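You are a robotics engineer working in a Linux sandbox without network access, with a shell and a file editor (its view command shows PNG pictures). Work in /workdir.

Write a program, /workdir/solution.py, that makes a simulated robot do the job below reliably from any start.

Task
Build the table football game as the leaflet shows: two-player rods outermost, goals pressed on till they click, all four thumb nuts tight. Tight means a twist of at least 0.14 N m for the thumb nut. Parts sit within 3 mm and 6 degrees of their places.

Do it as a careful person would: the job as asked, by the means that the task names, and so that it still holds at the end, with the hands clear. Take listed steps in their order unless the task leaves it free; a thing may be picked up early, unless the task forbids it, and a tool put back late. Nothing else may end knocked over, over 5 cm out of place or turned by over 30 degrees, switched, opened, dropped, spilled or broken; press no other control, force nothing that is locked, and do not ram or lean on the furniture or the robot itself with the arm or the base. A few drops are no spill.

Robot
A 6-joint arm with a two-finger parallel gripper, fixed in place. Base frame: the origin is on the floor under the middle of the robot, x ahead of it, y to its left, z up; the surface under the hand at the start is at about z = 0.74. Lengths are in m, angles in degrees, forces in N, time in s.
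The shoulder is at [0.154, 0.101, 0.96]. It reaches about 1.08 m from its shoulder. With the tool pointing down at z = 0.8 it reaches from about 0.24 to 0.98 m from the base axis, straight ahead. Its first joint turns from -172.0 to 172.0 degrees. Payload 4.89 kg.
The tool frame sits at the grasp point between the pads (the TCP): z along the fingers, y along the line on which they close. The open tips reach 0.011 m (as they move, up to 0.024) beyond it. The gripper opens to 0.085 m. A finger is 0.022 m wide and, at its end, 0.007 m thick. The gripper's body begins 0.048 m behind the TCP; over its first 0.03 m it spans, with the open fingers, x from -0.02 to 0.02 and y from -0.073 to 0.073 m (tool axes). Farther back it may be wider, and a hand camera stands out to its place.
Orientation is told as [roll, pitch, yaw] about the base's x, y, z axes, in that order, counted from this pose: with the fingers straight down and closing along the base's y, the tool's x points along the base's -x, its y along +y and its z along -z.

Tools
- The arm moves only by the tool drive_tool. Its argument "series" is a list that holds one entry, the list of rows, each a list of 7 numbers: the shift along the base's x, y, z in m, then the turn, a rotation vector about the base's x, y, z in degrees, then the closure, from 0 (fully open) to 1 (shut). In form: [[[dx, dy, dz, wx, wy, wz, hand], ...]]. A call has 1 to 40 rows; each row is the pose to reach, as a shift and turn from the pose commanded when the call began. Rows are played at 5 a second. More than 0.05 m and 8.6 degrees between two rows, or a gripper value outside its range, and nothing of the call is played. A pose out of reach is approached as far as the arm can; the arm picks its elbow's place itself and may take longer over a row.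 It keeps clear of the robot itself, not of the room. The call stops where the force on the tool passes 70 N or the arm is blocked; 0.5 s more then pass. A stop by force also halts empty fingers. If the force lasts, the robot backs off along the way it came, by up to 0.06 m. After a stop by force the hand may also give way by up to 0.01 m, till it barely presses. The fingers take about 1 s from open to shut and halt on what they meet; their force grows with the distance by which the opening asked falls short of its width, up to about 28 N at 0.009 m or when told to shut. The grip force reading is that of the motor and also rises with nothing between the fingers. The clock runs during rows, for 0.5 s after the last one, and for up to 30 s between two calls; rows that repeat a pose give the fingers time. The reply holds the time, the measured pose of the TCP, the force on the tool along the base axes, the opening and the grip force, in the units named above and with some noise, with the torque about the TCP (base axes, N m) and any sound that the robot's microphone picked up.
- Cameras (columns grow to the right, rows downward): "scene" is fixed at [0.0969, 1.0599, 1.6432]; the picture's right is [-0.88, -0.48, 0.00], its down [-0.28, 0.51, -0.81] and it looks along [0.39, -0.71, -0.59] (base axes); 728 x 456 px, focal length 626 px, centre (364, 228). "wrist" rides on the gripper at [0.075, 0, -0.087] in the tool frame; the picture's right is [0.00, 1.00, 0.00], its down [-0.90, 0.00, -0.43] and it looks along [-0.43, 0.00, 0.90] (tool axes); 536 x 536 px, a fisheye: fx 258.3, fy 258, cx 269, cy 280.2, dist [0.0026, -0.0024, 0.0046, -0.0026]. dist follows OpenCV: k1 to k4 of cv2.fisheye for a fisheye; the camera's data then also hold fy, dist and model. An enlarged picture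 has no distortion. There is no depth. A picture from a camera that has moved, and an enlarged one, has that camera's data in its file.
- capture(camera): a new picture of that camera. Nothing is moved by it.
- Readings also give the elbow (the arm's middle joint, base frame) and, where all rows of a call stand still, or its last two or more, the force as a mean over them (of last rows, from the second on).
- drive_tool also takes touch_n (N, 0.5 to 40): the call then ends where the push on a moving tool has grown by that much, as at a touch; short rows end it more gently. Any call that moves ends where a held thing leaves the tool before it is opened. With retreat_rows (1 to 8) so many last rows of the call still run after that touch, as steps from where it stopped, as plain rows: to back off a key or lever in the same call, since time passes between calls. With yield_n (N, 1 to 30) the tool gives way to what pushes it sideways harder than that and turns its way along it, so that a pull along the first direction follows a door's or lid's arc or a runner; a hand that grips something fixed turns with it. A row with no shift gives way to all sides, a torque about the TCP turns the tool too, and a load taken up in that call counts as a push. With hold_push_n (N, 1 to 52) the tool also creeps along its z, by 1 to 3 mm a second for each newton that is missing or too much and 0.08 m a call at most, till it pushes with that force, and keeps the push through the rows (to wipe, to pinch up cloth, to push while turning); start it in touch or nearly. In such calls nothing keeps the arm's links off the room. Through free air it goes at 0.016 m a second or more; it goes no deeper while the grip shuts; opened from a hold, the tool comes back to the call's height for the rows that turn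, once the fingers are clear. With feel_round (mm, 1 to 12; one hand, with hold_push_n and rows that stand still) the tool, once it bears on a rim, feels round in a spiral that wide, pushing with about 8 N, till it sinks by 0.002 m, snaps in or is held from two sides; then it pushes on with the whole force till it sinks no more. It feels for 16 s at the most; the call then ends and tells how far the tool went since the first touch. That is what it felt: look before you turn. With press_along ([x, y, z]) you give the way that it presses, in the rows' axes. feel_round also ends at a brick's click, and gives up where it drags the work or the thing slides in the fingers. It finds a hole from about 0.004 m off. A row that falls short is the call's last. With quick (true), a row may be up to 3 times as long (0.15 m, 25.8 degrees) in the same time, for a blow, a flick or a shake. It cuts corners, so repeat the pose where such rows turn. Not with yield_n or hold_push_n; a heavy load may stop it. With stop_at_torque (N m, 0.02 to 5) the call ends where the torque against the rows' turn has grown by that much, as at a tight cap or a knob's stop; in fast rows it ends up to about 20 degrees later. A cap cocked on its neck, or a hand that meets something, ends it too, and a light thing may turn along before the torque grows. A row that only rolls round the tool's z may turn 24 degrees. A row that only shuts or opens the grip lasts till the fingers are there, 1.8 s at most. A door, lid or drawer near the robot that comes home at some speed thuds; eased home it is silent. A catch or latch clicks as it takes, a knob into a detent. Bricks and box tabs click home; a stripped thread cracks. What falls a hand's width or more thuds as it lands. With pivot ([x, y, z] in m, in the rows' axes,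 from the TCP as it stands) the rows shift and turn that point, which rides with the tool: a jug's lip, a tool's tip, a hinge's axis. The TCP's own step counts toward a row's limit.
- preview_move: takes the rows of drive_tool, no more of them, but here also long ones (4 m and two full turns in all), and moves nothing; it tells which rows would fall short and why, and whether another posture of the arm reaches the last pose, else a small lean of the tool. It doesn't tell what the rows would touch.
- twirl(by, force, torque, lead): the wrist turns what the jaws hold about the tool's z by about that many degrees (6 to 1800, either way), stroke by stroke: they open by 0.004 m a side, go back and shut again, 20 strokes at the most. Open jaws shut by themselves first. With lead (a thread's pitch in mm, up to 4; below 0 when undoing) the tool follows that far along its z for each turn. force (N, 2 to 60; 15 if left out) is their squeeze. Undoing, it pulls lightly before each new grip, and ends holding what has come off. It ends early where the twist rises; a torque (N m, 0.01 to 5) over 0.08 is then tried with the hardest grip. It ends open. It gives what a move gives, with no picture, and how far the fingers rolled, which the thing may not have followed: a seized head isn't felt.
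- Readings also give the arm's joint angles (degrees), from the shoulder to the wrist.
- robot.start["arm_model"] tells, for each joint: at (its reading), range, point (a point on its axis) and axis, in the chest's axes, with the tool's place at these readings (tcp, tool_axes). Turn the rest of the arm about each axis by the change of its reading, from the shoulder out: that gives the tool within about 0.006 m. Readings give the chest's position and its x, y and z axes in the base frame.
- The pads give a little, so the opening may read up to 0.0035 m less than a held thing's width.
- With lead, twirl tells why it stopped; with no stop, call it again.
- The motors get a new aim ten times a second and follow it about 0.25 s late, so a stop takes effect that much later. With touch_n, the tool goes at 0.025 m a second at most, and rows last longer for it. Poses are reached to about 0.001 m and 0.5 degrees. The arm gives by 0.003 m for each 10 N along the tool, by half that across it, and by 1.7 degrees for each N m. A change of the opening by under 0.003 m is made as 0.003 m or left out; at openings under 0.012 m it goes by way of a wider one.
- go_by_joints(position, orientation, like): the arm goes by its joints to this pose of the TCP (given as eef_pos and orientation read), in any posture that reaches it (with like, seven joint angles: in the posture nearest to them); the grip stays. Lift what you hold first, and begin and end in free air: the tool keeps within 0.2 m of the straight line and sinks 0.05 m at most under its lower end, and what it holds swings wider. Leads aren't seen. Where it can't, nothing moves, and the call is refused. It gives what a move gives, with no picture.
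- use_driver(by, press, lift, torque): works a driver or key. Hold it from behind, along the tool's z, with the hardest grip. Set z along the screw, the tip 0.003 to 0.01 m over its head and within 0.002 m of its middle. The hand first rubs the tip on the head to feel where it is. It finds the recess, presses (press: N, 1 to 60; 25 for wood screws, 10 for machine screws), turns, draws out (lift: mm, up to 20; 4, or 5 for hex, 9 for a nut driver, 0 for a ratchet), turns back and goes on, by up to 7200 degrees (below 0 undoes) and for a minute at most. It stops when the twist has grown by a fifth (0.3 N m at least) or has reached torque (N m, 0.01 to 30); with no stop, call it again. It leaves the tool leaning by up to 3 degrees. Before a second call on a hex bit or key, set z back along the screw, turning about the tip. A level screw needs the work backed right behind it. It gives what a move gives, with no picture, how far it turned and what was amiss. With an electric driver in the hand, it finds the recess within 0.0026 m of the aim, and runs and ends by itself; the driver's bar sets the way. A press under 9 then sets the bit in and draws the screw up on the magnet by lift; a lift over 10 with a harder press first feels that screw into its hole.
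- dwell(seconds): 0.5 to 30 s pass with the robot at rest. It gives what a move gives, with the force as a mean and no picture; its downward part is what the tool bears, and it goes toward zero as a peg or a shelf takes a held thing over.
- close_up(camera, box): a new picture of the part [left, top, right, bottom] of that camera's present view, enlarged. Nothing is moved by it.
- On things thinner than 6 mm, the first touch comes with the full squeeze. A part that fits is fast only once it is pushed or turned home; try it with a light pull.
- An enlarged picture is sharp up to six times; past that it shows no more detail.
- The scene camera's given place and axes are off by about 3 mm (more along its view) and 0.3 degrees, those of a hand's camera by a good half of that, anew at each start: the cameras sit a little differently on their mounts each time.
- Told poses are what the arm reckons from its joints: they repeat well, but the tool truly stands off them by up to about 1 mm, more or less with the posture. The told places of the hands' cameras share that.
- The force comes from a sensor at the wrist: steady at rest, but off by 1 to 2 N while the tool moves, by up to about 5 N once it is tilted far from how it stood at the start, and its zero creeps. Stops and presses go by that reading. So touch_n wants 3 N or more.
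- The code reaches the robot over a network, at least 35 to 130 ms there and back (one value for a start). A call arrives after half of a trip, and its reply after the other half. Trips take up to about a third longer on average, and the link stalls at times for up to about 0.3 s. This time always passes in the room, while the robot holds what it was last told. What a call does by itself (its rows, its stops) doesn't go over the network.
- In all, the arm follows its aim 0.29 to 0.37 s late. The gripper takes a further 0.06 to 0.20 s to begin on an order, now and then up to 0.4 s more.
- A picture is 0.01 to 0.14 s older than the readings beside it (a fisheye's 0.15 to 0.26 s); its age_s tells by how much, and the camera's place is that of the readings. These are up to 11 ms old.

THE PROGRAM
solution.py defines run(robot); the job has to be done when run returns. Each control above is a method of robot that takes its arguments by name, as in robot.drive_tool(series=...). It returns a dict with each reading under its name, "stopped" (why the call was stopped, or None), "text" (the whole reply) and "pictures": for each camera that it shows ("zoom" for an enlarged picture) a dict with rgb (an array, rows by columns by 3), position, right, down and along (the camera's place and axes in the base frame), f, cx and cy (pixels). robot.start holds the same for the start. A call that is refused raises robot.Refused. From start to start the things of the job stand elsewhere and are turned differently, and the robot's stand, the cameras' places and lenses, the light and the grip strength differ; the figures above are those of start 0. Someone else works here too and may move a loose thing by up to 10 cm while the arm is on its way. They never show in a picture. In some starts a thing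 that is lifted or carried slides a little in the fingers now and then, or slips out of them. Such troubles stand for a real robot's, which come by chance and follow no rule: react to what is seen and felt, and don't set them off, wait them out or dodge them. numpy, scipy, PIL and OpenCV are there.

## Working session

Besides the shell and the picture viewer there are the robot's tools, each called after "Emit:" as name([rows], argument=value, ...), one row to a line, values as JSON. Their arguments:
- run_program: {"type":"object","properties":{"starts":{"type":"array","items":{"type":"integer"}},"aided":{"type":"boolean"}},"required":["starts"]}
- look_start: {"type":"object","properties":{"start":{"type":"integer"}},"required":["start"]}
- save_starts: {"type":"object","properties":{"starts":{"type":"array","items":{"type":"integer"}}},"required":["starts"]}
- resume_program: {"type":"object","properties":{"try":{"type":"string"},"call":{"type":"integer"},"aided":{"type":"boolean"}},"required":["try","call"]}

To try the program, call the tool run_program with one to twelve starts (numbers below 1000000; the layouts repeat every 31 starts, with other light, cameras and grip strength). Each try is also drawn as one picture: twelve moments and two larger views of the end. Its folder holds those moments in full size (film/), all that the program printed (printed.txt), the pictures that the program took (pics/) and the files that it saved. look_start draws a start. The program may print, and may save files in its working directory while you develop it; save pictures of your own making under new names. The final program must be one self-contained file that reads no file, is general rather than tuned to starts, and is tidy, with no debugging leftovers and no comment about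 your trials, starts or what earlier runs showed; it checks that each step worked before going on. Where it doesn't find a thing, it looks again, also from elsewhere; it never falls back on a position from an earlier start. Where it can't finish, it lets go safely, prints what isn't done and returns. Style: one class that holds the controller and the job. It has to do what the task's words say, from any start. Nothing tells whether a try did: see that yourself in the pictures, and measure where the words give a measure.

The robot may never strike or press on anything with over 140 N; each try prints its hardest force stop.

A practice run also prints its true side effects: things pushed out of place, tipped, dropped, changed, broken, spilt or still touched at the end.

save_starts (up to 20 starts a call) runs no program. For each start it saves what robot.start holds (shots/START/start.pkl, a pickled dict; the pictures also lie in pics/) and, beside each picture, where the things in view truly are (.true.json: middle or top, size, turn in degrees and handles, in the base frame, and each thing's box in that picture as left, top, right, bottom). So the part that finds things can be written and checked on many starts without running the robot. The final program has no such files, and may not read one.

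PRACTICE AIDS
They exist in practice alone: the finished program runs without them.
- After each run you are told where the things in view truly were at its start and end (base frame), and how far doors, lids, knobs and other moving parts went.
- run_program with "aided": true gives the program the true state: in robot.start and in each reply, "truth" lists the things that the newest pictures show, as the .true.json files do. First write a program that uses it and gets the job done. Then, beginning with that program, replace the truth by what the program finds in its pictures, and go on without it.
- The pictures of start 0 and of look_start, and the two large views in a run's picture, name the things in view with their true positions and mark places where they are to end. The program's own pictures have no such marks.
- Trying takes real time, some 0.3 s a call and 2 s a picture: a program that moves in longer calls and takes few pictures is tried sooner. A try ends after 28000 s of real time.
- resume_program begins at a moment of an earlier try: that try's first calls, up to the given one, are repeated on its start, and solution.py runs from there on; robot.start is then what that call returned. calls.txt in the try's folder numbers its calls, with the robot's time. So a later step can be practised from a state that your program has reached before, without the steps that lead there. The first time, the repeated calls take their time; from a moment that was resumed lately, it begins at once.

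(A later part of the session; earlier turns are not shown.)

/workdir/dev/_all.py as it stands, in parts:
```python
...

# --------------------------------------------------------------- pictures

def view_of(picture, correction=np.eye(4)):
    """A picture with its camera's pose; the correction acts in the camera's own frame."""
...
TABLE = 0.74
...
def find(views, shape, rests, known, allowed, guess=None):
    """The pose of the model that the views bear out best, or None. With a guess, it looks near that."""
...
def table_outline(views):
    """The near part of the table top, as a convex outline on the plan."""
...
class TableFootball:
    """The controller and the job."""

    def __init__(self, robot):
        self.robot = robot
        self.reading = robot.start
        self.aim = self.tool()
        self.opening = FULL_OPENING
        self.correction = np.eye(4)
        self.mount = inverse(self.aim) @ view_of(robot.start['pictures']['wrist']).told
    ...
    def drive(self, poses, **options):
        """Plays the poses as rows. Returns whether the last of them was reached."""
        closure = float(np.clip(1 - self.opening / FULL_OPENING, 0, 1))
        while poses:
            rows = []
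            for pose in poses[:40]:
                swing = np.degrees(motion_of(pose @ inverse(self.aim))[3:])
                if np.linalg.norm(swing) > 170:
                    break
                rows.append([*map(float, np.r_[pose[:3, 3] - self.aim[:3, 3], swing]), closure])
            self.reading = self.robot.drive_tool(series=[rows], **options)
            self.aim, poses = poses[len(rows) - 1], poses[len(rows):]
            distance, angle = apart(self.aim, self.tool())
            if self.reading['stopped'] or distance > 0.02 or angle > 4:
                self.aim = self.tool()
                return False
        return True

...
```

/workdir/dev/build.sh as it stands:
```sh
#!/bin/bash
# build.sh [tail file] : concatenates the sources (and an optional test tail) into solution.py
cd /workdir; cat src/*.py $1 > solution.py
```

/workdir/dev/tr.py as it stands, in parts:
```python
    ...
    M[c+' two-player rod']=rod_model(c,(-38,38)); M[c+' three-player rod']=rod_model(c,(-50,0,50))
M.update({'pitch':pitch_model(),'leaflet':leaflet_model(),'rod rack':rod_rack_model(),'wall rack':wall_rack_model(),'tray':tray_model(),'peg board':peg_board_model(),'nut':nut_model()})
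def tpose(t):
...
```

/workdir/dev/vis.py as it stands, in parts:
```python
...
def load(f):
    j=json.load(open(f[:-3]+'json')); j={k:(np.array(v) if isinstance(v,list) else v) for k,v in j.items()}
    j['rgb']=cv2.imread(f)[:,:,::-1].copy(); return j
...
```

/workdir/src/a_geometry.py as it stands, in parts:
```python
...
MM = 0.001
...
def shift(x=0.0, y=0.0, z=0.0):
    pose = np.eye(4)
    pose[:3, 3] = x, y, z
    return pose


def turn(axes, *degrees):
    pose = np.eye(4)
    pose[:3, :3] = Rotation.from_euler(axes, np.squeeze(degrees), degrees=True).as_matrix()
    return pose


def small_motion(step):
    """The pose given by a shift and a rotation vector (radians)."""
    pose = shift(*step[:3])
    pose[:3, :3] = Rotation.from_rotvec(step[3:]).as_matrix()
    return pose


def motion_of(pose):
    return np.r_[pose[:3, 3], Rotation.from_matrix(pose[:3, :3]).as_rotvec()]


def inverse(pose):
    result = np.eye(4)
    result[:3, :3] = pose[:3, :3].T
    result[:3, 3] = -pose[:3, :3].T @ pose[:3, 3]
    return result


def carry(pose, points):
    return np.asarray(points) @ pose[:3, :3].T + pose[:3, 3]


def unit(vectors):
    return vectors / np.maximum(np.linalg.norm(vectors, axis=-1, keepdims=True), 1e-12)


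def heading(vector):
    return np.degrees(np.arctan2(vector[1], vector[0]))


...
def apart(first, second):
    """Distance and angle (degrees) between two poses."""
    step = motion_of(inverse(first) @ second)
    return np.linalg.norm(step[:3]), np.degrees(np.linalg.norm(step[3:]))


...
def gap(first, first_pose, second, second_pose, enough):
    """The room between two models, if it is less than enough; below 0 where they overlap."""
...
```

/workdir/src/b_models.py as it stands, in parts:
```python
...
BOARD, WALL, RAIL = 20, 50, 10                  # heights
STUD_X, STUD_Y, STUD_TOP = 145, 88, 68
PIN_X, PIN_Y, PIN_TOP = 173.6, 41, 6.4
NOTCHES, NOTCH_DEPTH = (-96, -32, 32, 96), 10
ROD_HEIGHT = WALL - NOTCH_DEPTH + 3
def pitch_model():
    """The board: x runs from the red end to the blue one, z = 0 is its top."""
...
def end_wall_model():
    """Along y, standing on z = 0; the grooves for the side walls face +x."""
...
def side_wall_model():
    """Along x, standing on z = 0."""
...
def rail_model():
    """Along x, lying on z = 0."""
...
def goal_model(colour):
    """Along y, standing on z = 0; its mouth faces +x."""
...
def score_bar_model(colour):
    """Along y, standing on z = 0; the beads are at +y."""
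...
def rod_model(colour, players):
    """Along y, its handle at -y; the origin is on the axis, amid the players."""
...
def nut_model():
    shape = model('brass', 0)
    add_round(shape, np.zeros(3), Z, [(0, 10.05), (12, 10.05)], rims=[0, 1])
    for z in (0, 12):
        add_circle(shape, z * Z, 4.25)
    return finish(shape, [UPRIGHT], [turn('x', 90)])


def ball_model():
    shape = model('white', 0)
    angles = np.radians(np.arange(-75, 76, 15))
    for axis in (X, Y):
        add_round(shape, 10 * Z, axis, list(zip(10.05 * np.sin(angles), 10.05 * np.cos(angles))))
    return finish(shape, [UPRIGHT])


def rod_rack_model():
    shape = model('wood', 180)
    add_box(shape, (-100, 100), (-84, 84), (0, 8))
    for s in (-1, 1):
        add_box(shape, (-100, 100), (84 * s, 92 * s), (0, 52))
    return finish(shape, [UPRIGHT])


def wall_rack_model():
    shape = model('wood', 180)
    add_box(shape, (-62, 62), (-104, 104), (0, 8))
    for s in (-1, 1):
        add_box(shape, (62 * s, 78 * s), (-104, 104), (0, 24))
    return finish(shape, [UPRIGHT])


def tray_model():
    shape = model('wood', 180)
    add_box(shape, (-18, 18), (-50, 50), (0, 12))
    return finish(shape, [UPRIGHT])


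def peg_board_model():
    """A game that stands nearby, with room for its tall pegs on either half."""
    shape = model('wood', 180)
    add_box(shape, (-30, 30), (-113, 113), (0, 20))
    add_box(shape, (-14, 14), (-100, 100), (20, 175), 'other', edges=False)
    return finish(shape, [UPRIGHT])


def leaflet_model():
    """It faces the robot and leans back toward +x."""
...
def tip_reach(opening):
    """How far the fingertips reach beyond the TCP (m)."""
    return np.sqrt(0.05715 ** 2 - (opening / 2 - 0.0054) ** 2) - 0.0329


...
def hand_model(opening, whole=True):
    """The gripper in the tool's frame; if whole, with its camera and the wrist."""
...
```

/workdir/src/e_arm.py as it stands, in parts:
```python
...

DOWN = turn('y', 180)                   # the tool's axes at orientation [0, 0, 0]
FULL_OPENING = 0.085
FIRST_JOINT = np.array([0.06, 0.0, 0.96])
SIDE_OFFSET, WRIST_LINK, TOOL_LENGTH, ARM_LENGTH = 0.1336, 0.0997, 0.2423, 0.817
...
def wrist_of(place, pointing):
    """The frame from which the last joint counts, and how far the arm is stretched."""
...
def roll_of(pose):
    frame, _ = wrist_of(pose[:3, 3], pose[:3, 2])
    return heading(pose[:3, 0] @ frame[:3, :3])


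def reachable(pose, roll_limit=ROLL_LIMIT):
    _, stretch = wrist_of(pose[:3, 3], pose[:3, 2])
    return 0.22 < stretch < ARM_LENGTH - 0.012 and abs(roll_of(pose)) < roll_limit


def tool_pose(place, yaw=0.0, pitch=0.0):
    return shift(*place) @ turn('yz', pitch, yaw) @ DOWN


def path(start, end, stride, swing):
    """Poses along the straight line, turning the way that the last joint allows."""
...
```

```bash
cd /workdir; cat >> src/e_arm.py <<'E'


def within_reach(pose):
    """The pose, drawn in toward the robot as far as is needed."""
    inward = shift(*unit((FIRST_JOINT - pose[:3, 3]) * [1, 1, 0]) * 0.01)
    while wrist_of(pose[:3, 3], pose[:3, 2])[1] > ARM_LENGTH - 0.012:
        pose = inward @ pose
    return pose


# ---------------------------------------------------------------- the kit

def kind(shape, width, holds, depth, floor, entry, turns=(0, 180), spare=9, rolls=False):
    """How a part is handled; lengths are given in mm.

    It is held across its width at one of the holds, the best first, with the fingertips
    that deep beyond it but not under the floor. The turns are the ways in which the
    fingers may close, 0 being along its y. It meets its guides at the entry height
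    over its seat. A part that rolls keeps its pose between slanted fingers.
    """
    return Record(shape=shape, width=width * MM, holds=np.array(holds) * MM, depth=depth * MM,
                  floor=floor * MM, entry=entry * MM, turns=turns, spare=spare * MM, rolls=rolls)


def kit():
    """The kinds of parts, in the order in which they are looked for."""
    kinds, across, any_way = {}, (90, 270), range(0, 360, 15)
    for colour in ('red', 'blue'):
        kinds[f'{colour} goal'] = kind(goal_model(colour), 66, [(0, 0, 23)], 11, 7, PIN_TOP)
        kinds[f'{colour} three-player rod'] = kind(
            rod_model(colour, (-50, 0, 50)), 6, [(0, y, 0) for y in (-25, 25, -90)], 9, -20, 10, across, rolls=True)
        kinds[f'{colour} two-player rod'] = kind(
            rod_model(colour, (-38, 38)), 6, [(0, y, 0) for y in (-15, 0, 15, -90)], 9, -20, 10, across, rolls=True)
        kinds[f'{colour} score bar'] = kind(
            score_bar_model(colour), 16, [(0, y, 5) for y in (0, -15, 15, -28, 28)], 4, 1, 6, across)
    kinds['end wall'] = kind(end_wall_model(), 22, [(0, 0, 41), (0, -45, 38), (0, 45, 38)], 14, 15, STUD_TOP, across)
    kinds['side wall'] = kind(side_wall_model(), 8, [(x, 0, 36) for x in (0, -30, 30)], 14, 18, WALL)
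    kinds['top rail'] = kind(rail_model(), 22, [(x, 0, 5) for x in (0, -30, 30)], 5, 0, STUD_TOP - WALL)
    kinds['ball'] = kind(ball_model(), 20, [(0, 0, 10)], 6, 2, 2, any_way, rolls=True)
    kinds['thumb nut'] = kind(nut_model(), 20, [(0, 0, 7)], 5, 2, STUD_TOP - WALL - RAIL, any_way)
    return kinds


def leaflet_steps():
    """Each part's seat on the board, in the leaflet's order."""
    steps = [('end wall', -STUD_X, 0, 0, 0), ('end wall', STUD_X, 0, 0, 180),
             ('side wall', 0, STUD_Y, 0, 0), ('side wall', 0, -STUD_Y, 0, 0),
             ('red goal', -PIN_X, 0, 0, 0), ('blue goal', PIN_X, 0, 0, 180),
             ('red three-player rod', NOTCHES[2], 0, ROD_HEIGHT, 0),
             ('red two-player rod', NOTCHES[0], 0, ROD_HEIGHT, 0),
             ('blue three-player rod', NOTCHES[1], 0, ROD_HEIGHT, 180),
             ('blue two-player rod', NOTCHES[3], 0, ROD_HEIGHT, 180),
             *[('top rail', 0, STUD_Y * s, WALL, 0) for s in (1, -1)],
             *[('thumb nut', STUD_X * s, STUD_Y * t, WALL + RAIL, 0) for s, t in ((1, 1), (-1, -1), (-1, 1), (1, -1))],
             ('red score bar', -STUD_X, 0, WALL, 180), ('blue score bar', STUD_X, 0, WALL, 180),
             *[('ball', 0, STUD_Y * s, WALL + RAIL - 2, 0) for s in (1, -1)]]
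    return [Record(name=name, seat=shift(x * MM, y * MM, z * MM) @ turn('z', yaw), part=None)
            for name, x, y, z, yaw in steps]


def grasps_of(kind):
    """The ways to hold a part: cost, the tool in the part's frame, and the same once the fingers are shut."""
    grasps = []
    for (rank, hold), yaw, lean, slant in itertools.product(
            enumerate(kind.holds), kind.turns, (0, -10, 10, -20, 20, -30, 30, -40, 40), (0, -8, 8, -16, 16, -24, 24)):
        if slant and len(kind.turns) > 2:
            continue
        square = shift(*hold) @ turn('yz', lean, yaw) @ DOWN
        forward = shift(z=kind.depth - tip_reach(kind.width))
        tool = square @ turn('x', slant) @ forward
        tips = [(x, y, tip_reach(kind.width)) for x in (-0.011, 0.011)
                for y in (-kind.width / 2 - 0.007, kind.width / 2 + 0.007)]
        rise = shift(z=max(0, kind.floor - carry(tool, tips)[:, 2].min()))
        if rise[2, 3] < 0.6 * kind.depth + 3 * MM:
            grasps.append(Record(cost=(rank + 1) // 2 * 1.5 + abs(lean) / 10 + abs(slant) / 3, tool=rise @ tool,
                                 shut=rise @ (tool if kind.rolls else square @ forward)))
    return sorted(grasps, key=lambda grasp: grasp.cost)
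E
cat > src/f_control.py <<'E'


class Trouble(Exception):
    """An attempt went wrong; the step can be tried again."""


class TableFootball:
    """The controller and the job."""

    HOVER = 0.085                       # how far the tool stands back to look at a part

    def __init__(self, robot):
        self.robot = robot
        self.reading = robot.start
        self.aim = self.tool()
        self.opening = FULL_OPENING
        self.correction = np.eye(4)
        self.kinds = kit()
        self.grasps = {name: grasps_of(one) for name, one in self.kinds.items()}
        self.steps = leaflet_steps()
        self.things = []
        self.pitch = self.table = None
        self.load = self.held = None    # the part in the hand and its pose in the tool's frame

    # ------------------------------------------------------------- moving

    def tool(self):
        return shift(*self.reading['eef_pos']) @ turn('xyz', *self.reading['orientation']) @ DOWN

    def drive(self, poses, **options):
        """Plays the poses as rows. Returns whether the last of them was reached."""
        closure = float(np.clip(1 - self.opening / FULL_OPENING, 0, 1))
        while poses:
            rows = []
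            for pose in poses[:40]:
                swing = np.degrees(motion_of(pose @ inverse(self.aim))[3:])
                if np.linalg.norm(swing) > 170:
                    break
                rows.append([*map(float, np.r_[pose[:3, 3] - self.aim[:3, 3], swing]), closure])
            self.reading = self.robot.drive_tool(series=[rows], **options)
            self.aim, poses = poses[len(rows) - 1], poses[len(rows):]
            distance, angle = apart(self.aim, self.tool())
            if self.reading['stopped'] or distance > 0.02 or angle > 4:
                self.aim = self.tool()
                return False
        return True

    def move(self, pose, stride=0.03, swing=8.0, rest=0, **options):
        return self.drive(path(self.aim, pose, stride, swing) + [pose] * rest, **options)

    def set_fingers(self, opening):
        self.opening = opening
        self.drive([self.aim] * 2)

    def known(self, *without):
        return [(thing.shape, thing.pose) for thing in self.things
                if not any(thing is other for other in without)]

    @staticmethod
    def hand(opening, whole=True):
        return hand_model(round(np.clip(opening, 0.004, FULL_OPENING) / 0.002) * 0.002, whole)

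    def has_room(self, tool, opening, known, room, load=None):
        """Whether the hand, with its load, keeps that much room from the known things."""
        bodies = [(self.hand(opening), tool)] + ([(load.shape, tool @ self.held)] if load else [])
        return all(gap(*body, *other, room) >= room for body in bodies for other in known)

    def travel(self, target):
        """Goes up, across and down to the pose, high enough to clear everything."""
        start, known = self.aim, self.known(self.load)
        opening = max(self.opening, self.reading['width'])
        lowest = max(start[2, 3], target[2, 3])
        for height in np.arange(lowest, max(lowest, 1.1) + MM, 0.015):
            first, last = (within_reach(shift(z=height - pose[2, 3]) @ pose) for pose in (start, target))
            if all(self.has_room(pose, opening, known, 0.018, self.load)
                   for pose in [first] + path(first, last, 0.025, 8)):
                break
        lifted = shift(z=min(0.04, height - start[2, 3])) @ start
        poses = path(start, lifted, 0.015, 8) if self.load else []
        poses += path(poses[-1] if poses else start, first, 0.04, 12) + [first]
        poses += path(first, last, 0.06, 15) + [last] * 2 + path(last, target, 0.03, 12) + [target]
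        if not self.drive(poses, quick=True):
            raise Trouble(f"the way was cut short: {self.reading['stopped']}")

    # ------------------------------------------------------------ looking

    def look(self):
        view = view_of(self.robot.capture(camera='wrist')['pictures']['wrist'], self.correction)
        view.hiders = [(self.hand(self.reading['width'], False), self.tool())]
        return view

    def on_table(self, place, reach=0.85):
        near = self.pitch is None or np.linalg.norm(place - self.pitch.pose[:3, 3]) < reach
        return near and cv2.pointPolygonTest(self.table, (min(place[0], 0.88), place[1]), True) > -0.01

    def add_thing(self, name, shape, views, reach=0.85):
        pose = find(views, shape, shape.rests, self.known(), lambda place: self.on_table(place, reach))
        if pose is not None:
            self.things.append(Record(name=name, shape=shape, pose=pose, seat=None))
            return self.things[-1]

    def survey(self):
        """Looks over the table, measures the camera's mount and finds everything."""
        views = []
        for y in np.array([0.55, 0.22, -0.10, -0.40, -0.68])[::1 if self.aim[1, 3] > -0.1 else -1]:
            self.travel(within_reach(tool_pose([0.63, y, 1.04], -90, 8)))
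            views.append(self.look())
        self.table = table_outline(views)
        self.pitch = self.add_thing('board', pitch_model(), views)
        self.calibrate()
        for view in views:
            view.pose, view.maps = view.told @ self.correction, {}
        for name, shape in (('leaflet', leaflet_model()), ('rod rack', rod_rack_model()),
                            ('wall rack', wall_rack_model()), ('tray', tray_model())):
            self.add_thing(name, shape, views)
        self.add_thing('peg board', peg_board_model(), views, reach=1.1)
        for name, one in self.kinds.items():
            for step in self.steps:
                if step.name == name:
                    self.add_thing(name, one.shape, views)

    def calibrate(self):
        """Finds how the camera sits on the hand from views of the board from all round."""
        sights = []
        for yaw in (-135, -45, 45, 135):
            place = self.pitch.pose[:3, 3] + [-0.04, 0, 0.19]
            self.travel(tool_pose(place, yaw + heading(place - FIRST_JOINT) - 12))
            view = self.look()
            pose, share, _ = fit([view], self.pitch.shape, self.pitch.pose, (5, 5, 5, 1, 1, 1), 6 * MM)
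            if share > 0.5:
                sights.append((view.told, inverse(view.pose) @ pose))
        level = shift(*self.pitch.pose[:2, 3], TABLE + BOARD * MM) @ turn('z', heading(self.pitch.pose[:, 0]))

        def misfit(guess):
            camera, board = small_motion(guess[:6]), level @ small_motion(guess[6:])
            scatter = [motion_of(inverse(board) @ told @ camera @ seen) / np.repeat([0.3 * MM, 0.002], 3)
                       for told, seen in sights]
            return np.concatenate([*scatter, guess / [*[2 * MM] * 3, *[0.004] * 3, 1, 1, 0.5 * MM, 0.001, 0.001, 1]])

        best = least_squares(misfit, np.zeros(12), x_scale=MM, loss='soft_l1').x
        self.correction, self.pitch.pose = small_motion(best[:6]), level @ small_motion(best[6:])

    def measure_board(self, view):
        """Measures the board anew, and moves the parts that sit on it along."""
        hiders = self.known(self.pitch)
        pose, share, count = fit([view], self.pitch.shape, self.pitch.pose, (1.5, 1.5, 1, 0.15, 0.15, 0.4),
                                 3 * MM, hiders)
        if share > 0.5 and count > 40:
            self.pitch.pose = pose
            for thing in self.things:
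                if thing.seat is not None:
                    thing.pose = pose @ thing.seat

    def locate(self, part, view):
        """Measures a loose part, near where it was. Returns whether the view shows it."""
        pose = find([view], part.shape, part.shape.rests, self.known(part), self.on_table, part.pose)
        if pose is not None:
            part.pose = pose if part.shape.period else shift(*pose[:3, 3])
        return pose is not None

    def measure_load(self, view):
        """Measures how the part lies between the fingers."""
        part, tool = self.load, self.tool()
        roll = 10 if self.kinds[part.name].rolls else 0.7
        pose, share, count = fit([view], part.shape, tool @ self.held, (3, 0.7, 2, roll, 3, 0.5), 4 * MM, axes=tool)
        if share < 0.5:
            raise Trouble('the part is not seen in the hand')
        part.pose, self.held = pose, inverse(tool) @ pose

    # ----------------------------------------------------------- grasping

    def plan(self, part, goal):
        """The best way to take the part such that it can be set at the goal, or None."""
        kind, best = self.kinds[part.name], None
        here, there = self.known(), self.known(part)
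        for grasp in self.grasps[part.name]:
            if best and grasp.cost > best.cost:
                break
            tool = part.pose @ grasp.tool
            hover = tool @ shift(z=-self.HOVER)
            if tool[2, 2] > -0.7 or not all(map(reachable, (tool, shift(z=0.04) @ tool, hover))):
                continue
            cost = grasp.cost + abs(roll_of(tool) - roll_of(self.aim)) / 400
            if best and cost > best.cost:
                continue
            end = self.setting(part, goal, inverse(grasp.shut), there)
            for spare, room, extra in ((kind.spare, 5 * MM, 0), (kind.spare, 2.5 * MM, 1.5), (4 * MM, 1.5 * MM, 4)):
                opening = min(kind.width + 2 * spare, FULL_OPENING)
                if end is None or best and cost + extra > best.cost:
                    break
                if all(self.has_room(tool @ shift(z=-back), opening, there, room) for back in (0, 0.02, 0.045, self.HOVER)
                       ) and self.has_room(tool, opening, [(part.shape, part.pose)], MM):
                    best = Record(cost=cost + extra, tool=tool, hover=hover, opening=opening,
                                  held=inverse(grasp.shut), goal=end)
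        return best

    def setting(self, part, goal, held, known):
        """The goal, turned if the part allows it, such that the hand can set the part there; or None."""
        kind = self.kinds[part.name]
        options = []
        for yaw in range(0, 360, part.shape.period or 45):
            tool = goal @ turn('z', yaw) @ inverse(held)
            if reachable(tool) and reachable(shift(z=kind.entry + 0.02) @ tool):
                options.append((abs(roll_of(tool)), yaw, tool))
        for _, yaw, tool in sorted(options, key=lambda option: option[:2]):
            if self.has_room(tool, kind.width + 0.01, known, 1.5 * MM):
                return goal @ turn('z', yaw)

    def pick(self, part, goal):
        """Takes the part. Returns the goal, turned as suits the grasp."""
        kind, seen = self.kinds[part.name], False
        for _ in range(5):
            grasp = self.plan(part, goal)
            if grasp is None:
                raise Trouble('there is no way to hold it')
            distance, angle = apart(self.aim, grasp.hover)
            self.opening = grasp.opening
            if seen and distance < 0.02 and angle < 12:
                break
            self.travel(grasp.hover)
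            seen = self.locate(part, self.look())
            if not seen:
                raise Trouble('it is not where it was')
        else:
            raise Trouble('it is not seen clearly')
        above = grasp.tool @ shift(z=-0.06)
        if not self.drive(path(self.aim, above, 0.01, 3) + path(above, grasp.tool, 0.005, 3), touch_n=7):
            self.move(grasp.hover)
            raise Trouble('the fingers met something')
        self.set_fingers(0)
        if abs(self.reading['width'] + 1.5 * MM - kind.width) > 3.2 * MM:
            self.set_fingers(grasp.opening)
            self.move(grasp.hover)
            raise Trouble('the fingers did not get it')
        held = inverse(self.tool()) @ part.pose
        self.load, self.held = part, shift(held[0, 3] - grasp.held[0, 3], 0, held[2, 3] - grasp.held[2, 3]) @ grasp.held
        return grasp.goal

    def let_go(self):
        kind = self.kinds[self.load.name]
        self.load.pose = self.tool() @ self.held
        self.set_fingers(min(kind.width + 0.01, FULL_OPENING))
        self.load = None
        self.move(self.aim @ shift(z=-0.04), 0.012)

    # ------------------------------------------------------------ fitting

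    def over(self, seat, height):
        """The tool's pose that holds the load so high over the seat."""
        return self.pitch.pose @ shift(z=height) @ seat @ inverse(self.held)

    def steer(self, target, tolerance):
        """Brings the load to where the tool's pose puts it, making up for the arm's error."""
        ends = carry(self.held, self.load.shape.corners)
        command = target
        for _ in range(5):
            self.move(command, 0.01, 3, rest=1)
            miss = (carry(self.tool(), ends) - carry(target, ends))[:, :2]
            if np.abs(miss).max() < tolerance:
                break
            command = target @ inverse(self.tool()) @ command

    def sink(self, depth, stride, force):
        """Goes straight down till the force is felt. Returns whether it got that deep."""
        return self.move(shift(z=-depth) @ self.aim, stride, touch_n=force)

    def fit_in(self, seat):
        """Lowers the load into its seat."""
        entry = self.kinds[self.load.name].entry
        self.travel(self.over(seat, entry + 0.012))
        view = self.look()
        self.measure_load(view)
        self.measure_board(view)
        self.steer(self.over(seat, entry + 2 * MM), 0.5 * MM)
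        self.sink(min(entry + 4 * MM, 8 * MM), MM, 4)
        left = (self.tool() @ self.held)[2, 3] - (self.pitch.pose @ seat)[2, 3]
        if left > 5 * MM:
            self.sink(left - 3 * MM, 5 * MM, 8)
        self.sink(5 * MM, MM, 5)

    def check(self, part, seat):
        """Looks whether the part sits in its seat."""
        self.travel(shift(z=0.03) @ self.aim)
        view = self.look()
        self.measure_board(view)
        pose, share, _ = fit([view], part.shape, self.pitch.pose @ seat, (1.5, 1.5, 1.5, 1, 1, 1), 4 * MM,
                             self.known(part))
        part.pose, part.seat = pose, inverse(self.pitch.pose) @ pose

    def do_step(self, step):
        goal = self.pitch.pose @ step.seat
        loose = [thing for thing in self.things if thing.name == step.name and thing.seat is None]
        part = min(loose, key=lambda thing: getattr(self.plan(thing, goal), 'cost', np.inf))
        seat = inverse(self.pitch.pose) @ self.pick(part, goal)
        self.fit_in(seat)
        self.let_go()
        self.check(part, seat)
        step.part = part
E
cat > dev/hook.py <<'E'
"""Development logging: wraps the robot and the fit."""
import time,re,pickle,sys,numpy as np,cv2
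from scipy.spatial.transform import Rotation
LOG=None; N=[0]; T=[0.0]
def log(*a):
    global LOG
    if LOG is None: LOG=open('log.txt','w')
    print(*a,file=LOG,flush=True)
def show(p): return '(%.1f %.1f %.1f | %.2f %.2f %.2f)'%(*p[:3,3]*1000,*Rotation.from_matrix(p[:3,:3]).as_euler('xyz',degrees=True))
class Spy:
    def __init__(s,r): s.r=r; s.start=r.start; s.Refused=r.Refused; s.n=0
    def __getattr__(s,k):
        f=getattr(s.r,k)
        def g(**a):
            s.n+=1
            try: x=f(**a)
            except Exception as e: log('#%d'%s.n,k,'REFUSED',e); raise
            o={q:v for q,v in a.items() if q!='series'}
            if k in('capture','close_up'): log('#%d'%s.n,k,o); return x
            t=x['text']; extra=[l for l in t.split('\n') if not re.match(r'(time|eef_pos|orientation|force|ft_torque|width|finger_force|joint angles|elbow|chest)',l) and l.strip()]
            log('#%d t%.1f'%(s.n,x['time']),k[:5],len(a['series'][0]) if 'series' in a else '',o or '',[round(v*1000,1) for v in x['eef_pos']],x['orientation'],'F',x['force'],'T',x['ft_torque'],'w%.1f'%(x['width']*1000),'g%.0f'%x['finger_force'],'STOP '+x['stopped'] if x['stopped'] else '',' '.join(extra)[:400])
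            return x
        return g
def install(G):
    C=G['TableFootball']
    def wrap(name,after=None):
        f=getattr(C,name,None)
        if f is None: return
        def g(self,*a,**k):
            log('>',name,*[getattr(x,'name','') for x in a])
            r=f(self,*a,**k)
            if after: after(self,a,r)
            return r
        setattr(C,name,g)
    last={}
    look=C.look
    def mylook(self,*a,**k):
        v=look(self,*a,**k); N[0]+=1; last['v']=v; last['n']=N[0]; log('  view',N[0]); return v
    C.look=mylook
    def draw(self,items,v=None):
        v=v or last['v']; s=1.6
        im=cv2.resize(v.rgb[:,:,::-1].astype(np.uint8),None,fx=s,fy=s,interpolation=cv2.INTER_CUBIC)
        for t in items:
            e=G['visible_edges'](v,t.shape,t.pose,self.known(t),most=300)
            for u in (G['project'](v,G['carry'](t.pose,e[:,:3]))+.5)*s-.5:
                cv2.circle(im,(int(round(u[0]*16)),int(round(u[1]*16))),12,(0,255,255),-1,cv2.LINE_AA,4)
        cv2.imwrite('v%03d.jpg'%last['n'],im)
    fit=G['fit']; lastfit={}
    def myfit(*a,**k):
        r=fit(*a,**k); lastfit['r']=r; return r
    G['fit']=myfit
    sh=lambda: 'share %.2f n %d'%lastfit['r'][1:]
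    def a_survey(s,a,r):
        log('  correction',show(s.correction))
        for t in s.things: log('  ',t.name,show(t.pose))
    wrap('survey',a_survey)
    wrap('locate',lambda s,a,r:(log('  ',r,show(a[0].pose),sh()),draw(s,[a[0]])))
    wrap('measure_load',lambda s,a,r:(log('   held',show(s.held),sh()),draw(s,[s.load])))
    wrap('measure_board',lambda s,a,r:(log('   board',show(s.pitch.pose),sh()),draw(s,[s.pitch]+([s.load] if s.load else []))))
    wrap('check',lambda s,a,r:(log('   off',show(G['inverse'](s.pitch.pose@a[1])@a[0].pose),sh(),r),draw(s,[s.pitch,a[0]])))
    for n in ('pick','do_step','fit_in','let_go','tighten','press_home','set_aside','recover','search_for','calibrate'): wrap(n)
    def a_steer(s,a,r): log('   miss',show(G['inverse'](a[0])@s.tool()))
    wrap('steer',a_steer)
    done=C.do_step
    def mystep(self,step):
        r=done(self,step); save(self); return r
    C.do_step=mystep
def save(g):
    n=g.robot.n
    st={'aim':g.aim,'opening':g.opening,'correction':g.correction,'table':g.table,'things':[{k:v for k,v in vars(t).items() if k!='shape'} for t in g.things],'steps':[next((i for i,t in enumerate(g.things) if t is s.part),None) for s in g.steps]}
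    pickle.dump(st,open('state%d.pkl'%n,'wb')); log('SAVED',n,'cpu %.0f'%time.process_time())
def restore(G,g,f):
    st=pickle.load(open(f,'rb'))
    for k in ('aim','opening','correction','table'): setattr(g,k,st[k])
    P={'board':'pitch_model','leaflet':'leaflet_model','rod rack':'rod_rack_model','wall rack':'wall_rack_model','tray':'tray_model','peg board':'peg_board_model'}
    g.things=[G['Record'](**t,shape=G[P[t['name']]]() if t['name'] in P else g.kinds[t['name']].shape) for t in st['things']]
    g.pitch=g.things[0]
    for s,i in zip(g.steps,st['steps']): s.part=None if i is None else g.things[i]
    g.robot.n=int(re.findall(r'\d+',f)[-1])
E
cat > dev/t1.py <<'E'


def run(robot):
    import sys; sys.path.insert(0,'/workdir/dev'); import hook
    hook.install(globals())
    g=TableFootball(hook.Spy(robot))
    g.survey(); hook.save(g)
    for step in g.steps[:3]:
        g.do_step(step)
E
sed -i '1,/^import functools/{/^import functools/!b}' src/a_geometry.py; dev/build.sh dev/t1.py; python -c "
import time,solution as s
t=time.time(); k=s.kit(); print(time.time()-t); t=time.time(); g={n:s.grasps_of(o) for n,o in k.items()}; print(time.time()-t,{n:len(x) for n,x in g.items()}); t=time.time(); h=s.hand_model(0.04); print(time.time()-t,len(h.skin),{n:len(o.shape.skin) for n,o in k.items()})"
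```

```text
0.3565237522125244
0.23244857788085938 {'red goal': 90, 'red three-player rod': 378, 'red two-player rod': 504, 'red score bar': 150, 'blue goal': 90, 'blue three-player rod': 378, 'blue two-player rod': 504, 'blue score bar': 150, 'end wall': 378, 'side wall': 378, 'top rail': 126, 'ball': 216, 'thumb nut': 216}
0.015747785568237305 3146 {'red goal': 406, 'red three-player rod': 1278, 'red two-player rod': 1063, 'red score bar': 650, 'blue goal': 406, 'blue three-player rod': 1278, 'blue two-player rod': 1063, 'blue score bar': 650, 'end wall': 976, 'side wall': 994, 'top rail': 526, 'ball': 375, 'thumb nut': 128}
```

Emit:
run_program(starts=[1])

```text
start 1: the program ran to its end; ended at 142 s after 68 calls; force stops 0; side effects: none; picture: runs/010_start1/film.png
truly, at the start (base frame, m): end wall middle [0.719, -0.3, 0.768], turned 79.0 degrees; side wall middle [0.675, -0.466, 0.773], turned -4.0 degrees; top rail middle [0.667, -0.576, 0.769], turned -4.0 degrees; red score bar middle [0.491, 0.333, 0.753], turned -65.0 degrees; small white ball middle [0.85, 0.387, 0.75], turned 70.0 degrees; end wall middle [0.783, -0.367, 0.768], turned -88.0 degrees; side wall middle [0.671, -0.522, 0.773], turned -4.0 degrees; top rail middle [0.663, -0.629, 0.769], turned -4.0 degrees; blue score bar middle [0.503, 0.43, 0.753], turned -16.0 degrees; small white ball middle [0.743, 0.562, 0.75], turned -177.0 degrees; red two-player rod middle [0.697, 0.25, 0.78], turned -90.0 degrees; blue three-player rod middle [0.697, 0.35, 0.78], turned -90.0 degrees; red three-player rod middle [0.578, 0.179, 0.768], turned -99.0 degrees; blue two-player rod middle [0.697, 0.3, 0.78], turned -90.0 degrees; red goal middle [0.737, 0.465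, 0.757], turned 147.0 degrees; blue goal middle [0.619, 0.457, 0.757], turned 163.0 degrees
truly, at the end (base frame, m): end wall middle [0.713, -0.205, 0.788], turned 90.0 degrees; side wall middle [0.675, -0.466, 0.773], turned -4.0 degrees; top rail middle [0.667, -0.576, 0.769], turned -4.0 degrees; red score bar middle [0.491, 0.333, 0.753], turned -65.0 degrees; small white ball middle [0.85, 0.387, 0.75], turned 70.0 degrees; end wall middle [0.711, 0.084, 0.788], turned -90.0 degrees; side wall middle [0.8, 0.003, 0.827], turned -90.0 degrees; top rail middle [0.663, -0.629, 0.769], turned -4.0 degrees; blue score bar middle [0.503, 0.43, 0.753], turned -16.0 degrees; small white ball middle [0.743, 0.562, 0.75], turned -177.0 degrees; red two-player rod middle [0.697, 0.25, 0.78], turned -90.0 degrees; blue three-player rod middle [0.697, 0.35, 0.78], turned -90.0 degrees; red three-player rod middle [0.578, 0.179, 0.768], turned -99.0 degrees; blue two-player rod middle [0.697, 0.3, 0.78], turned -90.0 degrees; red goal middle [0.737, 0.465, 0.757], turned 147.0 degrees; blue goal middle [0.619, 0.457, 0.757], turned 163.0 degrees
```

```bash
cd /workdir; ls runs/010_start1 | head -40; cut -c1-260 runs/010_start1/log.txt
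```

```text
calls.txt
film
film.png
log.txt
pics
printed.txt
solution.py
state18.pkl
state32.pkl
state50.pkl
state68.pkl
v010.jpg
v011.jpg
v012.jpg
v013.jpg
v014.jpg
v015.jpg
v016.jpg
v017.jpg
v018.jpg
> survey
#1 t4.1 drive 14 {'quick': True} [629.7, 550.1, 1040.4] [-0.1, 7.8, -89.8] F [0.0, 0.2, 0.5] T [-0.04, 0.0, 0.02] w85.2 g0  joints allow a turn about the tool's z of: [50.0, -290.0]
#2 capture {'camera': 'wrist'}
  view 1
#3 t7.3 drive 12 {'quick': True} [629.2, 220.5, 1039.7] [0.1, 8.0, -90.0] F [0.2, -0.4, 0.5] T [0.06, 0.04, 0.01] w85.2 g0  mean force: [0.04, -1.0, -0.07] joints allow a turn about the tool's z of: [80.0, -270.0]
#4 capture {'camera': 'wrist'}
  view 2
#5 t10.5 drive 12 {'quick': True} [629.4, -99.8, 1039.8] [0.0, 8.0, -89.9] F [0.0, -0.2, 0.2] T [0.01, 0.02, 0.02] w85.2 g0  mean force: [0.08, -0.61, 0.11] joints allow a turn about the tool's z of: [110.0, -230.0]
#6 capture {'camera': 'wrist'}
  view 3
#7 t13.5 drive 11 {'quick': True} [629.6, -399.9, 1040.2] [0.0, 8.2, -90.2] F [-0.1, -0.4, 0.0] T [0.05, -0.01, 0.0] w85.2 g0  mean force: [0.1, -0.83, 0.47] joints allow a turn about the tool's z of: [130.0, -210.0]
#8 capture {'camera': 'wrist'}
  view 4
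#9 t16.2 drive 10 {'quick': True} [577.8, -618.1, 1039.8] [0.0, 8.1, -90.0] F [0.2, -0.2, -0.2] T [0.03, 0.04, 0.02] w85.2 g0  mean force: [-0.17, -0.31, 0.58] joints allow a turn about the tool's z of: [140.0, -200.0]
#10 capture {'camera': 'wrist'}
  view 5
> calibrate
#11 t22.6 drive 19 {'quick': True} [672.1, -61.2, 949.1] [-0.2, -0.2, -152.6] F [-0.4, 0.0, 0.5] T [-0.01, -0.04, 0.01] w85.2 g0  joints allow a turn about the tool's z of: [40.0, -310.0]
#12 capture {'camera': 'wrist'}
  view 6
#13 t26.1 drive 13 {'quick': True} [672.0, -61.1, 949.3] [-0.1, -0.1, -62.6] F [-0.4, -0.6, 0.5] T [0.08, -0.05, 0.0] w85.2 g0  mean force: [-0.36, -0.5, 0.34] joints allow a turn about the tool's z of: [130.0, -220.0]
#14 capture {'camera': 'wrist'}
  view 7
#15 t29.6 drive 13 {'quick': True} [672.1, -61.1, 949.3] [0.0, -0.2, 27.4] F [0.1, 0.1, 0.3] T [-0.02, 0.01, 0.01] w85.2 g0  mean force: [0.07, -0.09, 0.44] joints allow a turn about the tool's z of: [220.0, -130.0]
#16 capture {'camera': 'wrist'}
  view 8
#17 t33.0 drive 13 {'quick': True} [672.1, -61.1, 949.3] [0.1, -0.2, 117.1] F [-0.3, -0.4, 0.2] T [0.05, -0.02, 0.0] w85.2 g0  mean force: [-0.21, -0.21, 0.41] joints allow a turn about the tool's z of: [310.0, -40.0]
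#18 capture {'camera': 'wrist'}
  view 9
  correction (0.3 -0.3 -0.7 | 0.05 -0.02 -0.02)
   board (712.6 -60.7 760.0 | -0.07 0.01 -89.90)
   leaflet (893.3 319.9 739.5 | 0.02 -0.05 -2.49)
   rod rack (723.1 274.4 741.1 | -0.11 -0.03 90.00)
   wall rack (669.2 -534.8 740.8 | 0.00 0.03 -4.18)
   tray (833.0 459.2 740.0 | -0.03 -0.06 0.02)
   peg board (647.5 758.8 740.5 | 0.11 0.00 0.10)
   red goal (736.9 464.5 738.6 | -0.00 -0.10 146.82)
   red three-player rod (603.8 174.7 778.5 | 0.22 -1.22 -98.99)
   red two-player rod (722.0 249.1 788.4 | -1.01 -0.31 -90.05)
   red score bar (490.2 331.5 739.9 | -0.01 0.00 116.14)
   blue goal (618.5 456.5 740.3 | -0.04 -0.16 -16.30)
   blue three-player rod (722.0 349.3 788.6 | -1.19 0.08 -89.62)
   blue two-player rod (722.5 299.0 794.5 | 0.92 0.39 -89.97)
   blue score bar (502.5 429.4 739.7 | -0.00 0.00 163.19)
   end wall (782.6 -366.8 739.5 | 0.02 -0.02 -87.43)
   end wall (719.0 -299.5 738.6 | -0.03 -0.16 79.27)
   side wall (674.5 -466.2 748.3 | -0.04 -0.04 -4.09)
   side wall (734.8 -526.6 747.8 | 0.01 0.01 -4.04)
   top rail (662.3 -629.6 764.3 | -0.07 0.01 -4.13)
   top rail (666.2 -575.9 764.0 | -0.02 -0.01 -4.14)
   ball (849.9 386.3 739.7 | 0.00 0.00 -2.50)
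   ball (742.9 560.9 739.6 | 0.00 0.00 5.00)
   thumb nut (881.7 -187.2 739.7 | 0.04 -0.04 -5.00)
   thumb nut (917.8 -116.0 739.5 | 0.02 -0.04 -5.00)
   thumb nut (926.8 -377.8 739.8 | 0.00 -0.04 -0.00)
   thumb nut (1019.8 -96.6 739.3 | -0.00 -0.01 0.00)
SAVED 18 cpu 20
> do_step end wall
> pick end wall 
#19 t54.9 drive 17 {'quick': True} [782.3, -366.5, 876.2] [0.0, 0.1, 2.6] F [-0.1, -0.1, 0.3] T [-0.01, 0.01, 0.02] w39.9 g0  joints allow a turn about the tool's z of: [210.0, -130.0]
#20 capture {'camera': 'wrist'}
  view 10
> locate end wall 
   True (782.1 -367.2 740.3 | 0.03 0.00 -87.50) share 0.81 n 444
#21 t59.6 drive 15 {'touch_n': 7} [781.8, -366.8, 791.4] [0.0, 0.1, 2.6] F [-0.4, -0.4, -0.2] T [0.03, -0.03, 0.02] w39.9 g0  joints allow a turn about the tool's z of: [210.0, -130.0]
#22 t61.4 drive 2  [781.8, -366.8, 791.5] [0.0, 0.1, 2.6] F [-0.2, 0.0, 0.4] T [-0.03, -0.04, 0.01] w21.9 g42  mean force: [-0.3, -0.21, 0.22] joints allow a turn about the tool's z of: [210.0, -130.0]
> fit_in 
#23 t65.7 drive 18 {'quick': True} [712.1, 84.6, 890.9] [0.0, 0.1, 0.2] F [-0.5, -0.2, -0.9] T [0.01, -0.06, 0.02] w21.9 g42  joints allow a turn about the tool's z of: [180.0, -170.0]
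#24 capture {'camera': 'wrist'}
  view 11
> measure_load 
   held (-0.4 0.1 51.2 | 179.79 -0.34 -89.97) share 0.93 n 290
> measure_board 
   board (713.3 -61.0 760.2 | -0.07 0.05 -89.82) share 1.00 n 497
> steer  
#25 t67.1 drive 2  [712.2, 84.6, 881.6] [-0.5, -0.2, 0.2] F [-0.2, -0.3, -0.6] T [0.04, -0.01, 0.02] w21.9 g42  joints allow a turn about the tool's z of: [180.0, -170.0]
   miss (0.2 0.5 -0.1 | 0.21 -0.06 0.01)
#26 t69.4 drive 8 {'touch_n': 4} [712.2, 84.5, 873.5] [-0.5, -0.1, 0.2] F [0.4, -0.3, -0.8] T [0.02, 0.07, 0.01] w21.9 g41  joints allow a turn about the tool's z of: [180.0, -170.0]
#27 t71.1 drive 12 {'touch_n': 8} [712.4, 84.8, 858.1] [-0.4, 0.2, 0.2] F [0.2, 0.2, -7.3] T [0.06, 0.03, 0.04] w21.9 g42 STOP stopped in row 6: the force on the tool changed by as much as was asked; the commanded pose now lies on the row's line, as far along 
#28 t72.8 drive 5 {'touch_n': 5} [711.9, 84.8, 856.8] [-0.2, -0.3, 0.2] F [-3.4, -0.5, -0.4] T [0.05, 0.03, 0.02] w21.9 g41  joints allow a turn about the tool's z of: [180.0, -170.0]
> let_go
#29 t74.3 drive 2  [711.9, 84.6, 855.8] [-0.2, -0.3, 0.2] F [-0.3, -0.5, 0.3] T [0.04, -0.03, 0.02] w32.0 g0  mean force: [-0.87, -0.42, 0.1] joints allow a turn about the tool's z of: [180.0, -170.0]
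#30 t75.8 drive 4  [712.0, 85.0, 896.1] [-0.2, -0.3, 0.2] F [-0.1, -0.6, 0.5] T [0.07, 0.0, 0.0] w32.0 g0  joints allow a turn about the tool's z of: [180.0, -170.0]
> check end wall 
#31 t78.0 drive 7 {'quick': True} [712.0, 84.9, 925.8] [-0.2, -0.3, 0.2] F [0.0, 0.1, 0.2] T [-0.01, 0.01, 0.01] w32.0 g0  mean force: [-0.1, 0.05, 0.25] joints allow a turn about the tool's z of: [180.0, -170.0]
#32 capture {'camera': 'wrist'}
  view 12
> measure_board 
   board (712.2 -61.0 759.9 | -0.12 0.07 -89.55) share 1.00 n 535
   off (0.6 -0.8 -0.1 | 0.19 -0.64 -0.12) share 0.95 n 423 None
SAVED 32 cpu 21
> do_step end wall
> pick end wall 
#33 t82.3 drive 14 {'quick': True} [718.4, -300.2, 877.0] [0.1, -0.2, -10.8] F [-0.2, -0.3, 0.4] T [0.04, -0.02, 0.02] w39.9 g0  joints allow a turn about the tool's z of: [200.0, -150.0]
#34 capture {'camera': 'wrist'}
  view 13
> locate end wall 
   True (718.6 -300.7 740.0 | -0.01 0.06 79.22) share 0.80 n 444
#35 t87.1 drive 15 {'touch_n': 7} [718.6, -301.2, 794.1] [0.1, -0.2, -10.8] F [-0.1, -0.5, 0.3] T [0.06, 0.0, 0.02] w39.9 g0  joints allow a turn about the tool's z of: [200.0, -150.0]
#36 t88.8 drive 2  [718.6, -301.2, 794.1] [0.1, -0.2, -10.8] F [-0.9, -0.5, -0.2] T [0.05, -0.16, 0.01] w21.9 g42  mean force: [-0.19, -0.47, 0.57] joints allow a turn about the tool's z of: [200.0, -150.0]
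> fit_in 
#37 t91.9 drive 12 {'quick': True} [713.6, -206.3, 896.5] [0.2, -0.2, 0.5] F [0.1, 0.0, -0.7] T [0.0, 0.02, 0.02] w21.9 g42  joints allow a turn about the tool's z of: [200.0, -140.0]
#38 capture {'camera': 'wrist'}
  view 14
> measure_load 
   held (0.9 -0.3 53.9 | -179.17 -0.32 89.87) share 0.92 n 298
> measure_board 
   board (711.3 -60.2 760.5 | -0.17 0.05 -89.63) share 1.00 n 418
> steer  
#39 t93.3 drive 2  [712.7, -205.8, 886.7] [0.3, -1.0, 0.5] F [0.5, -0.3, -0.9] T [0.02, 0.08, 0.01] w21.9 g42  joints allow a turn about the tool's z of: [200.0, -140.0]
#40 t94.4 drive 2  [712.8, -205.3, 884.7] [0.7, -0.8, 0.0] F [-0.2, -0.6, -0.6] T [0.08, -0.01, 0.01] w21.9 g42  joints allow a turn about the tool's z of: [200.0, -140.0]
#41 t95.5 drive 2  [712.8, -205.0, 884.3] [0.0, -0.6, 0.0] F [-0.3, -1.0, -0.8] T [0.13, -0.01, 0.01] w21.9 g42  joints allow a turn about the tool's z of: [200.0, -140.0]
#42 t96.6 drive 2  [712.9, -205.2, 884.9] [0.4, -0.4, 0.5] F [-0.3, -0.8, -0.8] T [0.11, -0.03, 0.0] w21.9 g42  joints allow a turn about the tool's z of: [200.0, -140.0]
#43 t98.0 drive 2  [711.7, -205.8, 883.9] [0.7, -0.8, 0.5] F [-0.3, -0.6, -1.1] T [0.08, -0.02, 0.01] w21.9 g42  joints allow a turn about the tool's z of: [200.0, -140.0]
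   miss (1.0 -0.5 0.4 | -0.34 -0.14 -0.26)
#44 t100.3 drive 8 {'touch_n': 4} [712.0, -205.7, 875.9] [0.7, -0.8, 0.5] F [-0.5, -0.3, -1.0] T [0.03, -0.05, 0.0] w21.9 g42  joints allow a turn about the tool's z of: [200.0, -140.0]
#45 t103.4 drive 12 {'touch_n': 8} [712.3, -205.7, 816.9] [0.5, -0.9, 0.2] F [0.1, -0.6, -0.6] T [0.09, 0.04, 0.03] w21.9 g42  joints allow a turn about the tool's z of: [200.0, -140.0]
#46 t105.2 drive 5 {'touch_n': 5} [712.5, -205.7, 814.3] [0.4, -0.4, 0.2] F [1.0, -0.1, 3.6] T [-0.06, 0.3, 0.04] w21.9 g41  joints allow a turn about the tool's z of: [200.0, -140.0]
> let_go
#47 t106.9 drive 2  [712.3, -205.4, 814.2] [0.4, -0.3, 0.2] F [0.3, 0.1, 0.4] T [-0.04, 0.06, 0.01] w32.0 g0  mean force: [0.06, -0.06, 0.31] joints allow a turn about the tool's z of: [200.0, -140.0]
#48 t108.5 drive 4  [711.6, -206.1, 852.2] [0.6, -0.7, 0.2] F [-0.1, -0.1, -0.5] T [0.02, 0.0, 0.0] w32.0 g0  joints allow a turn about the tool's z of: [200.0, -140.0]
> check end wall 
#49 t110.6 drive 7 {'quick': True} [711.7, -205.9, 881.8] [0.5, -0.9, 0.2] F [-0.3, -0.3, 0.0] T [0.02, -0.02, 0.0] w32.0 g0  mean force: [-0.36, -0.49, 0.08] joints allow a turn about the tool's z of: [200.0, -140.0]
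#50 capture {'camera': 'wrist'}
  view 15
> measure_board 
   board (711.4 -60.2 760.6 | -0.22 0.01 -89.63) share 1.00 n 465
   off (-0.8 -0.2 -0.5 | -0.60 0.71 -0.09) share 0.95 n 413 None
SAVED 50 cpu 23
> do_step side wall
> pick side wall 
#51 t114.2 drive 12 {'quick': True} [734.2, -526.8, 881.7] [0.1, -0.3, -4.0] F [-0.1, -0.7, 0.3] T [0.09, 0.01, 0.01] w26.0 g0  joints allow a turn about the tool's z of: [210.0, -130.0]
#52 capture {'camera': 'wrist'}
  view 16
> locate side wall 
   True (734.3 -526.7 748.7 | -0.01 0.06 -4.10) share 0.73 n 499
#53 t118.8 drive 15 {'touch_n': 7} [734.5, -526.7, 797.9] [0.1, -0.3, -4.0] F [0.2, -0.7, 0.5] T [0.08, 0.05, 0.01] w26.0 g0  joints allow a turn about the tool's z of: [210.0, -130.0]
#54 t120.5 drive 2  [734.5, -526.7, 798.0] [0.1, -0.3, -4.1] F [0.2, -0.9, 0.7] T [0.1, 0.02, 0.01] w8.0 g42  mean force: [0.11, -0.61, 0.73] joints allow a turn about the tool's z of: [210.0, -130.0]
> fit_in 
#55 t124.9 drive 18 {'quick': True} [799.7, -60.2, 875.2] [-0.2, 0.2, -89.6] F [-0.2, 0.0, 1.5] T [0.26, -0.04, 0.0] w8.0 g42  joints allow a turn about the tool's z of: [100.0, -250.0]
#56 capture {'camera': 'wrist'}
  view 17
> measure_load 
   held (-0.1 -0.3 49.0 | -179.88 -0.69 179.89) share 0.92 n 259
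> measure_board 
   board (711.6 -61.0 760.1 | -0.09 -0.02 -89.65) share 1.00 n 342
> steer  
#57 t126.5 drive 3  [800.1, -61.0, 865.0] [-0.1, -0.2, -89.5] F [-0.7, -2.8, 3.7] T [0.55, -0.01, 0.08] w8.0 g42  joints allow a turn about the tool's z of: [100.0, -250.0]
#58 t127.6 drive 2  [800.0, -60.0, 860.6] [-0.4, -0.9, -89.6] F [0.1, -2.6, 3.3] T [0.5, 0.04, 0.02] w8.0 g42  joints allow a turn about the tool's z of: [100.0, -250.0]
#59 t128.7 drive 2  [799.7, -58.8, 860.2] [-0.2, -0.8, -89.9] F [-0.5, -1.7, 2.0] T [0.34, 0.04, 0.08] w8.0 g42  joints allow a turn about the tool's z of: [100.0, -250.0]
#60 t129.8 drive 2  [799.9, -59.3, 860.7] [-0.2, -1.0, -90.1] F [-0.7, -0.3, 0.7] T [0.26, -0.03, 0.04] w8.0 g42  joints allow a turn about the tool's z of: [100.0, -250.0]
#61 t130.9 drive 2  [800.2, -59.5, 860.8] [-0.1, -1.0, -89.6] F [0.1, -0.3, 0.1] T [0.03, -0.02, -0.02] w8.0 g42  joints allow a turn about the tool's z of: [100.0, -250.0]
   miss (0.2 0.1 0.2 | -0.12 -0.29 -0.15)
#62 t133.2 drive 8 {'touch_n': 4} [800.6, -60.0, 855.0] [-0.1, -0.2, -89.5] F [-0.8, -0.9, 2.9] T [0.47, -0.04, 0.07] w8.0 g42  joints allow a turn about the tool's z of: [100.0, -250.0]
#63 t135.3 drive 9 {'touch_n': 8} [800.7, -59.8, 830.5] [-0.2, -0.5, -89.5] F [-0.3, -1.1, 2.0] T [0.34, -0.02, 0.0] w8.0 g42 STOP stopped in row 8: the force on the tool changed by as much as was asked; the commanded pose now lies on the row's line, as far al
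#64 t137.0 drive 5 {'touch_n': 5} [800.5, -59.9, 830.2] [0.1, -0.4, -89.6] F [0.3, -0.8, 1.4] T [0.23, 0.03, -0.02] w8.0 g42 STOP stopped in row 5: the force on the tool changed by as much as was asked; the commanded pose now lies on the row's line, as far alo
> let_go
#65 t138.3 drive 2  [800.5, -59.7, 830.2] [-0.1, -1.1, -89.6] F [0.3, -0.2, 0.3] T [0.01, 0.05, 0.01] w18.0 g0  mean force: [-0.03, -0.52, 0.56] joints allow a turn about the tool's z of: [100.0, -250.0]
#66 t139.9 drive 4  [800.4, -59.6, 869.9] [-0.1, -1.1, -89.6] F [0.0, 0.1, -0.3] T [-0.03, 0.01, -0.01] w18.0 g0  joints allow a turn about the tool's z of: [100.0, -250.0]
> check side wall 
#67 t142.0 drive 7 {'quick': True} [799.9, -59.6, 899.7] [-0.1, -1.1, -89.6] F [-0.2, -0.2, -0.2] T [0.02, -0.02, 0.0] w18.0 g0  mean force: [-0.49, -0.26, -0.13] joints allow a turn about the tool's z of: [100.0, -250.0]
#68 capture {'camera': 'wrist'}
  view 18
> measure_board 
   board (711.2 -60.7 760.0 | -0.02 -0.03 -89.65) share 0.99 n 446
   off (2.1 -0.4 -0.4 | -0.10 0.15 0.52) share 0.47 n 489 None
SAVED 68 cpu 24
```

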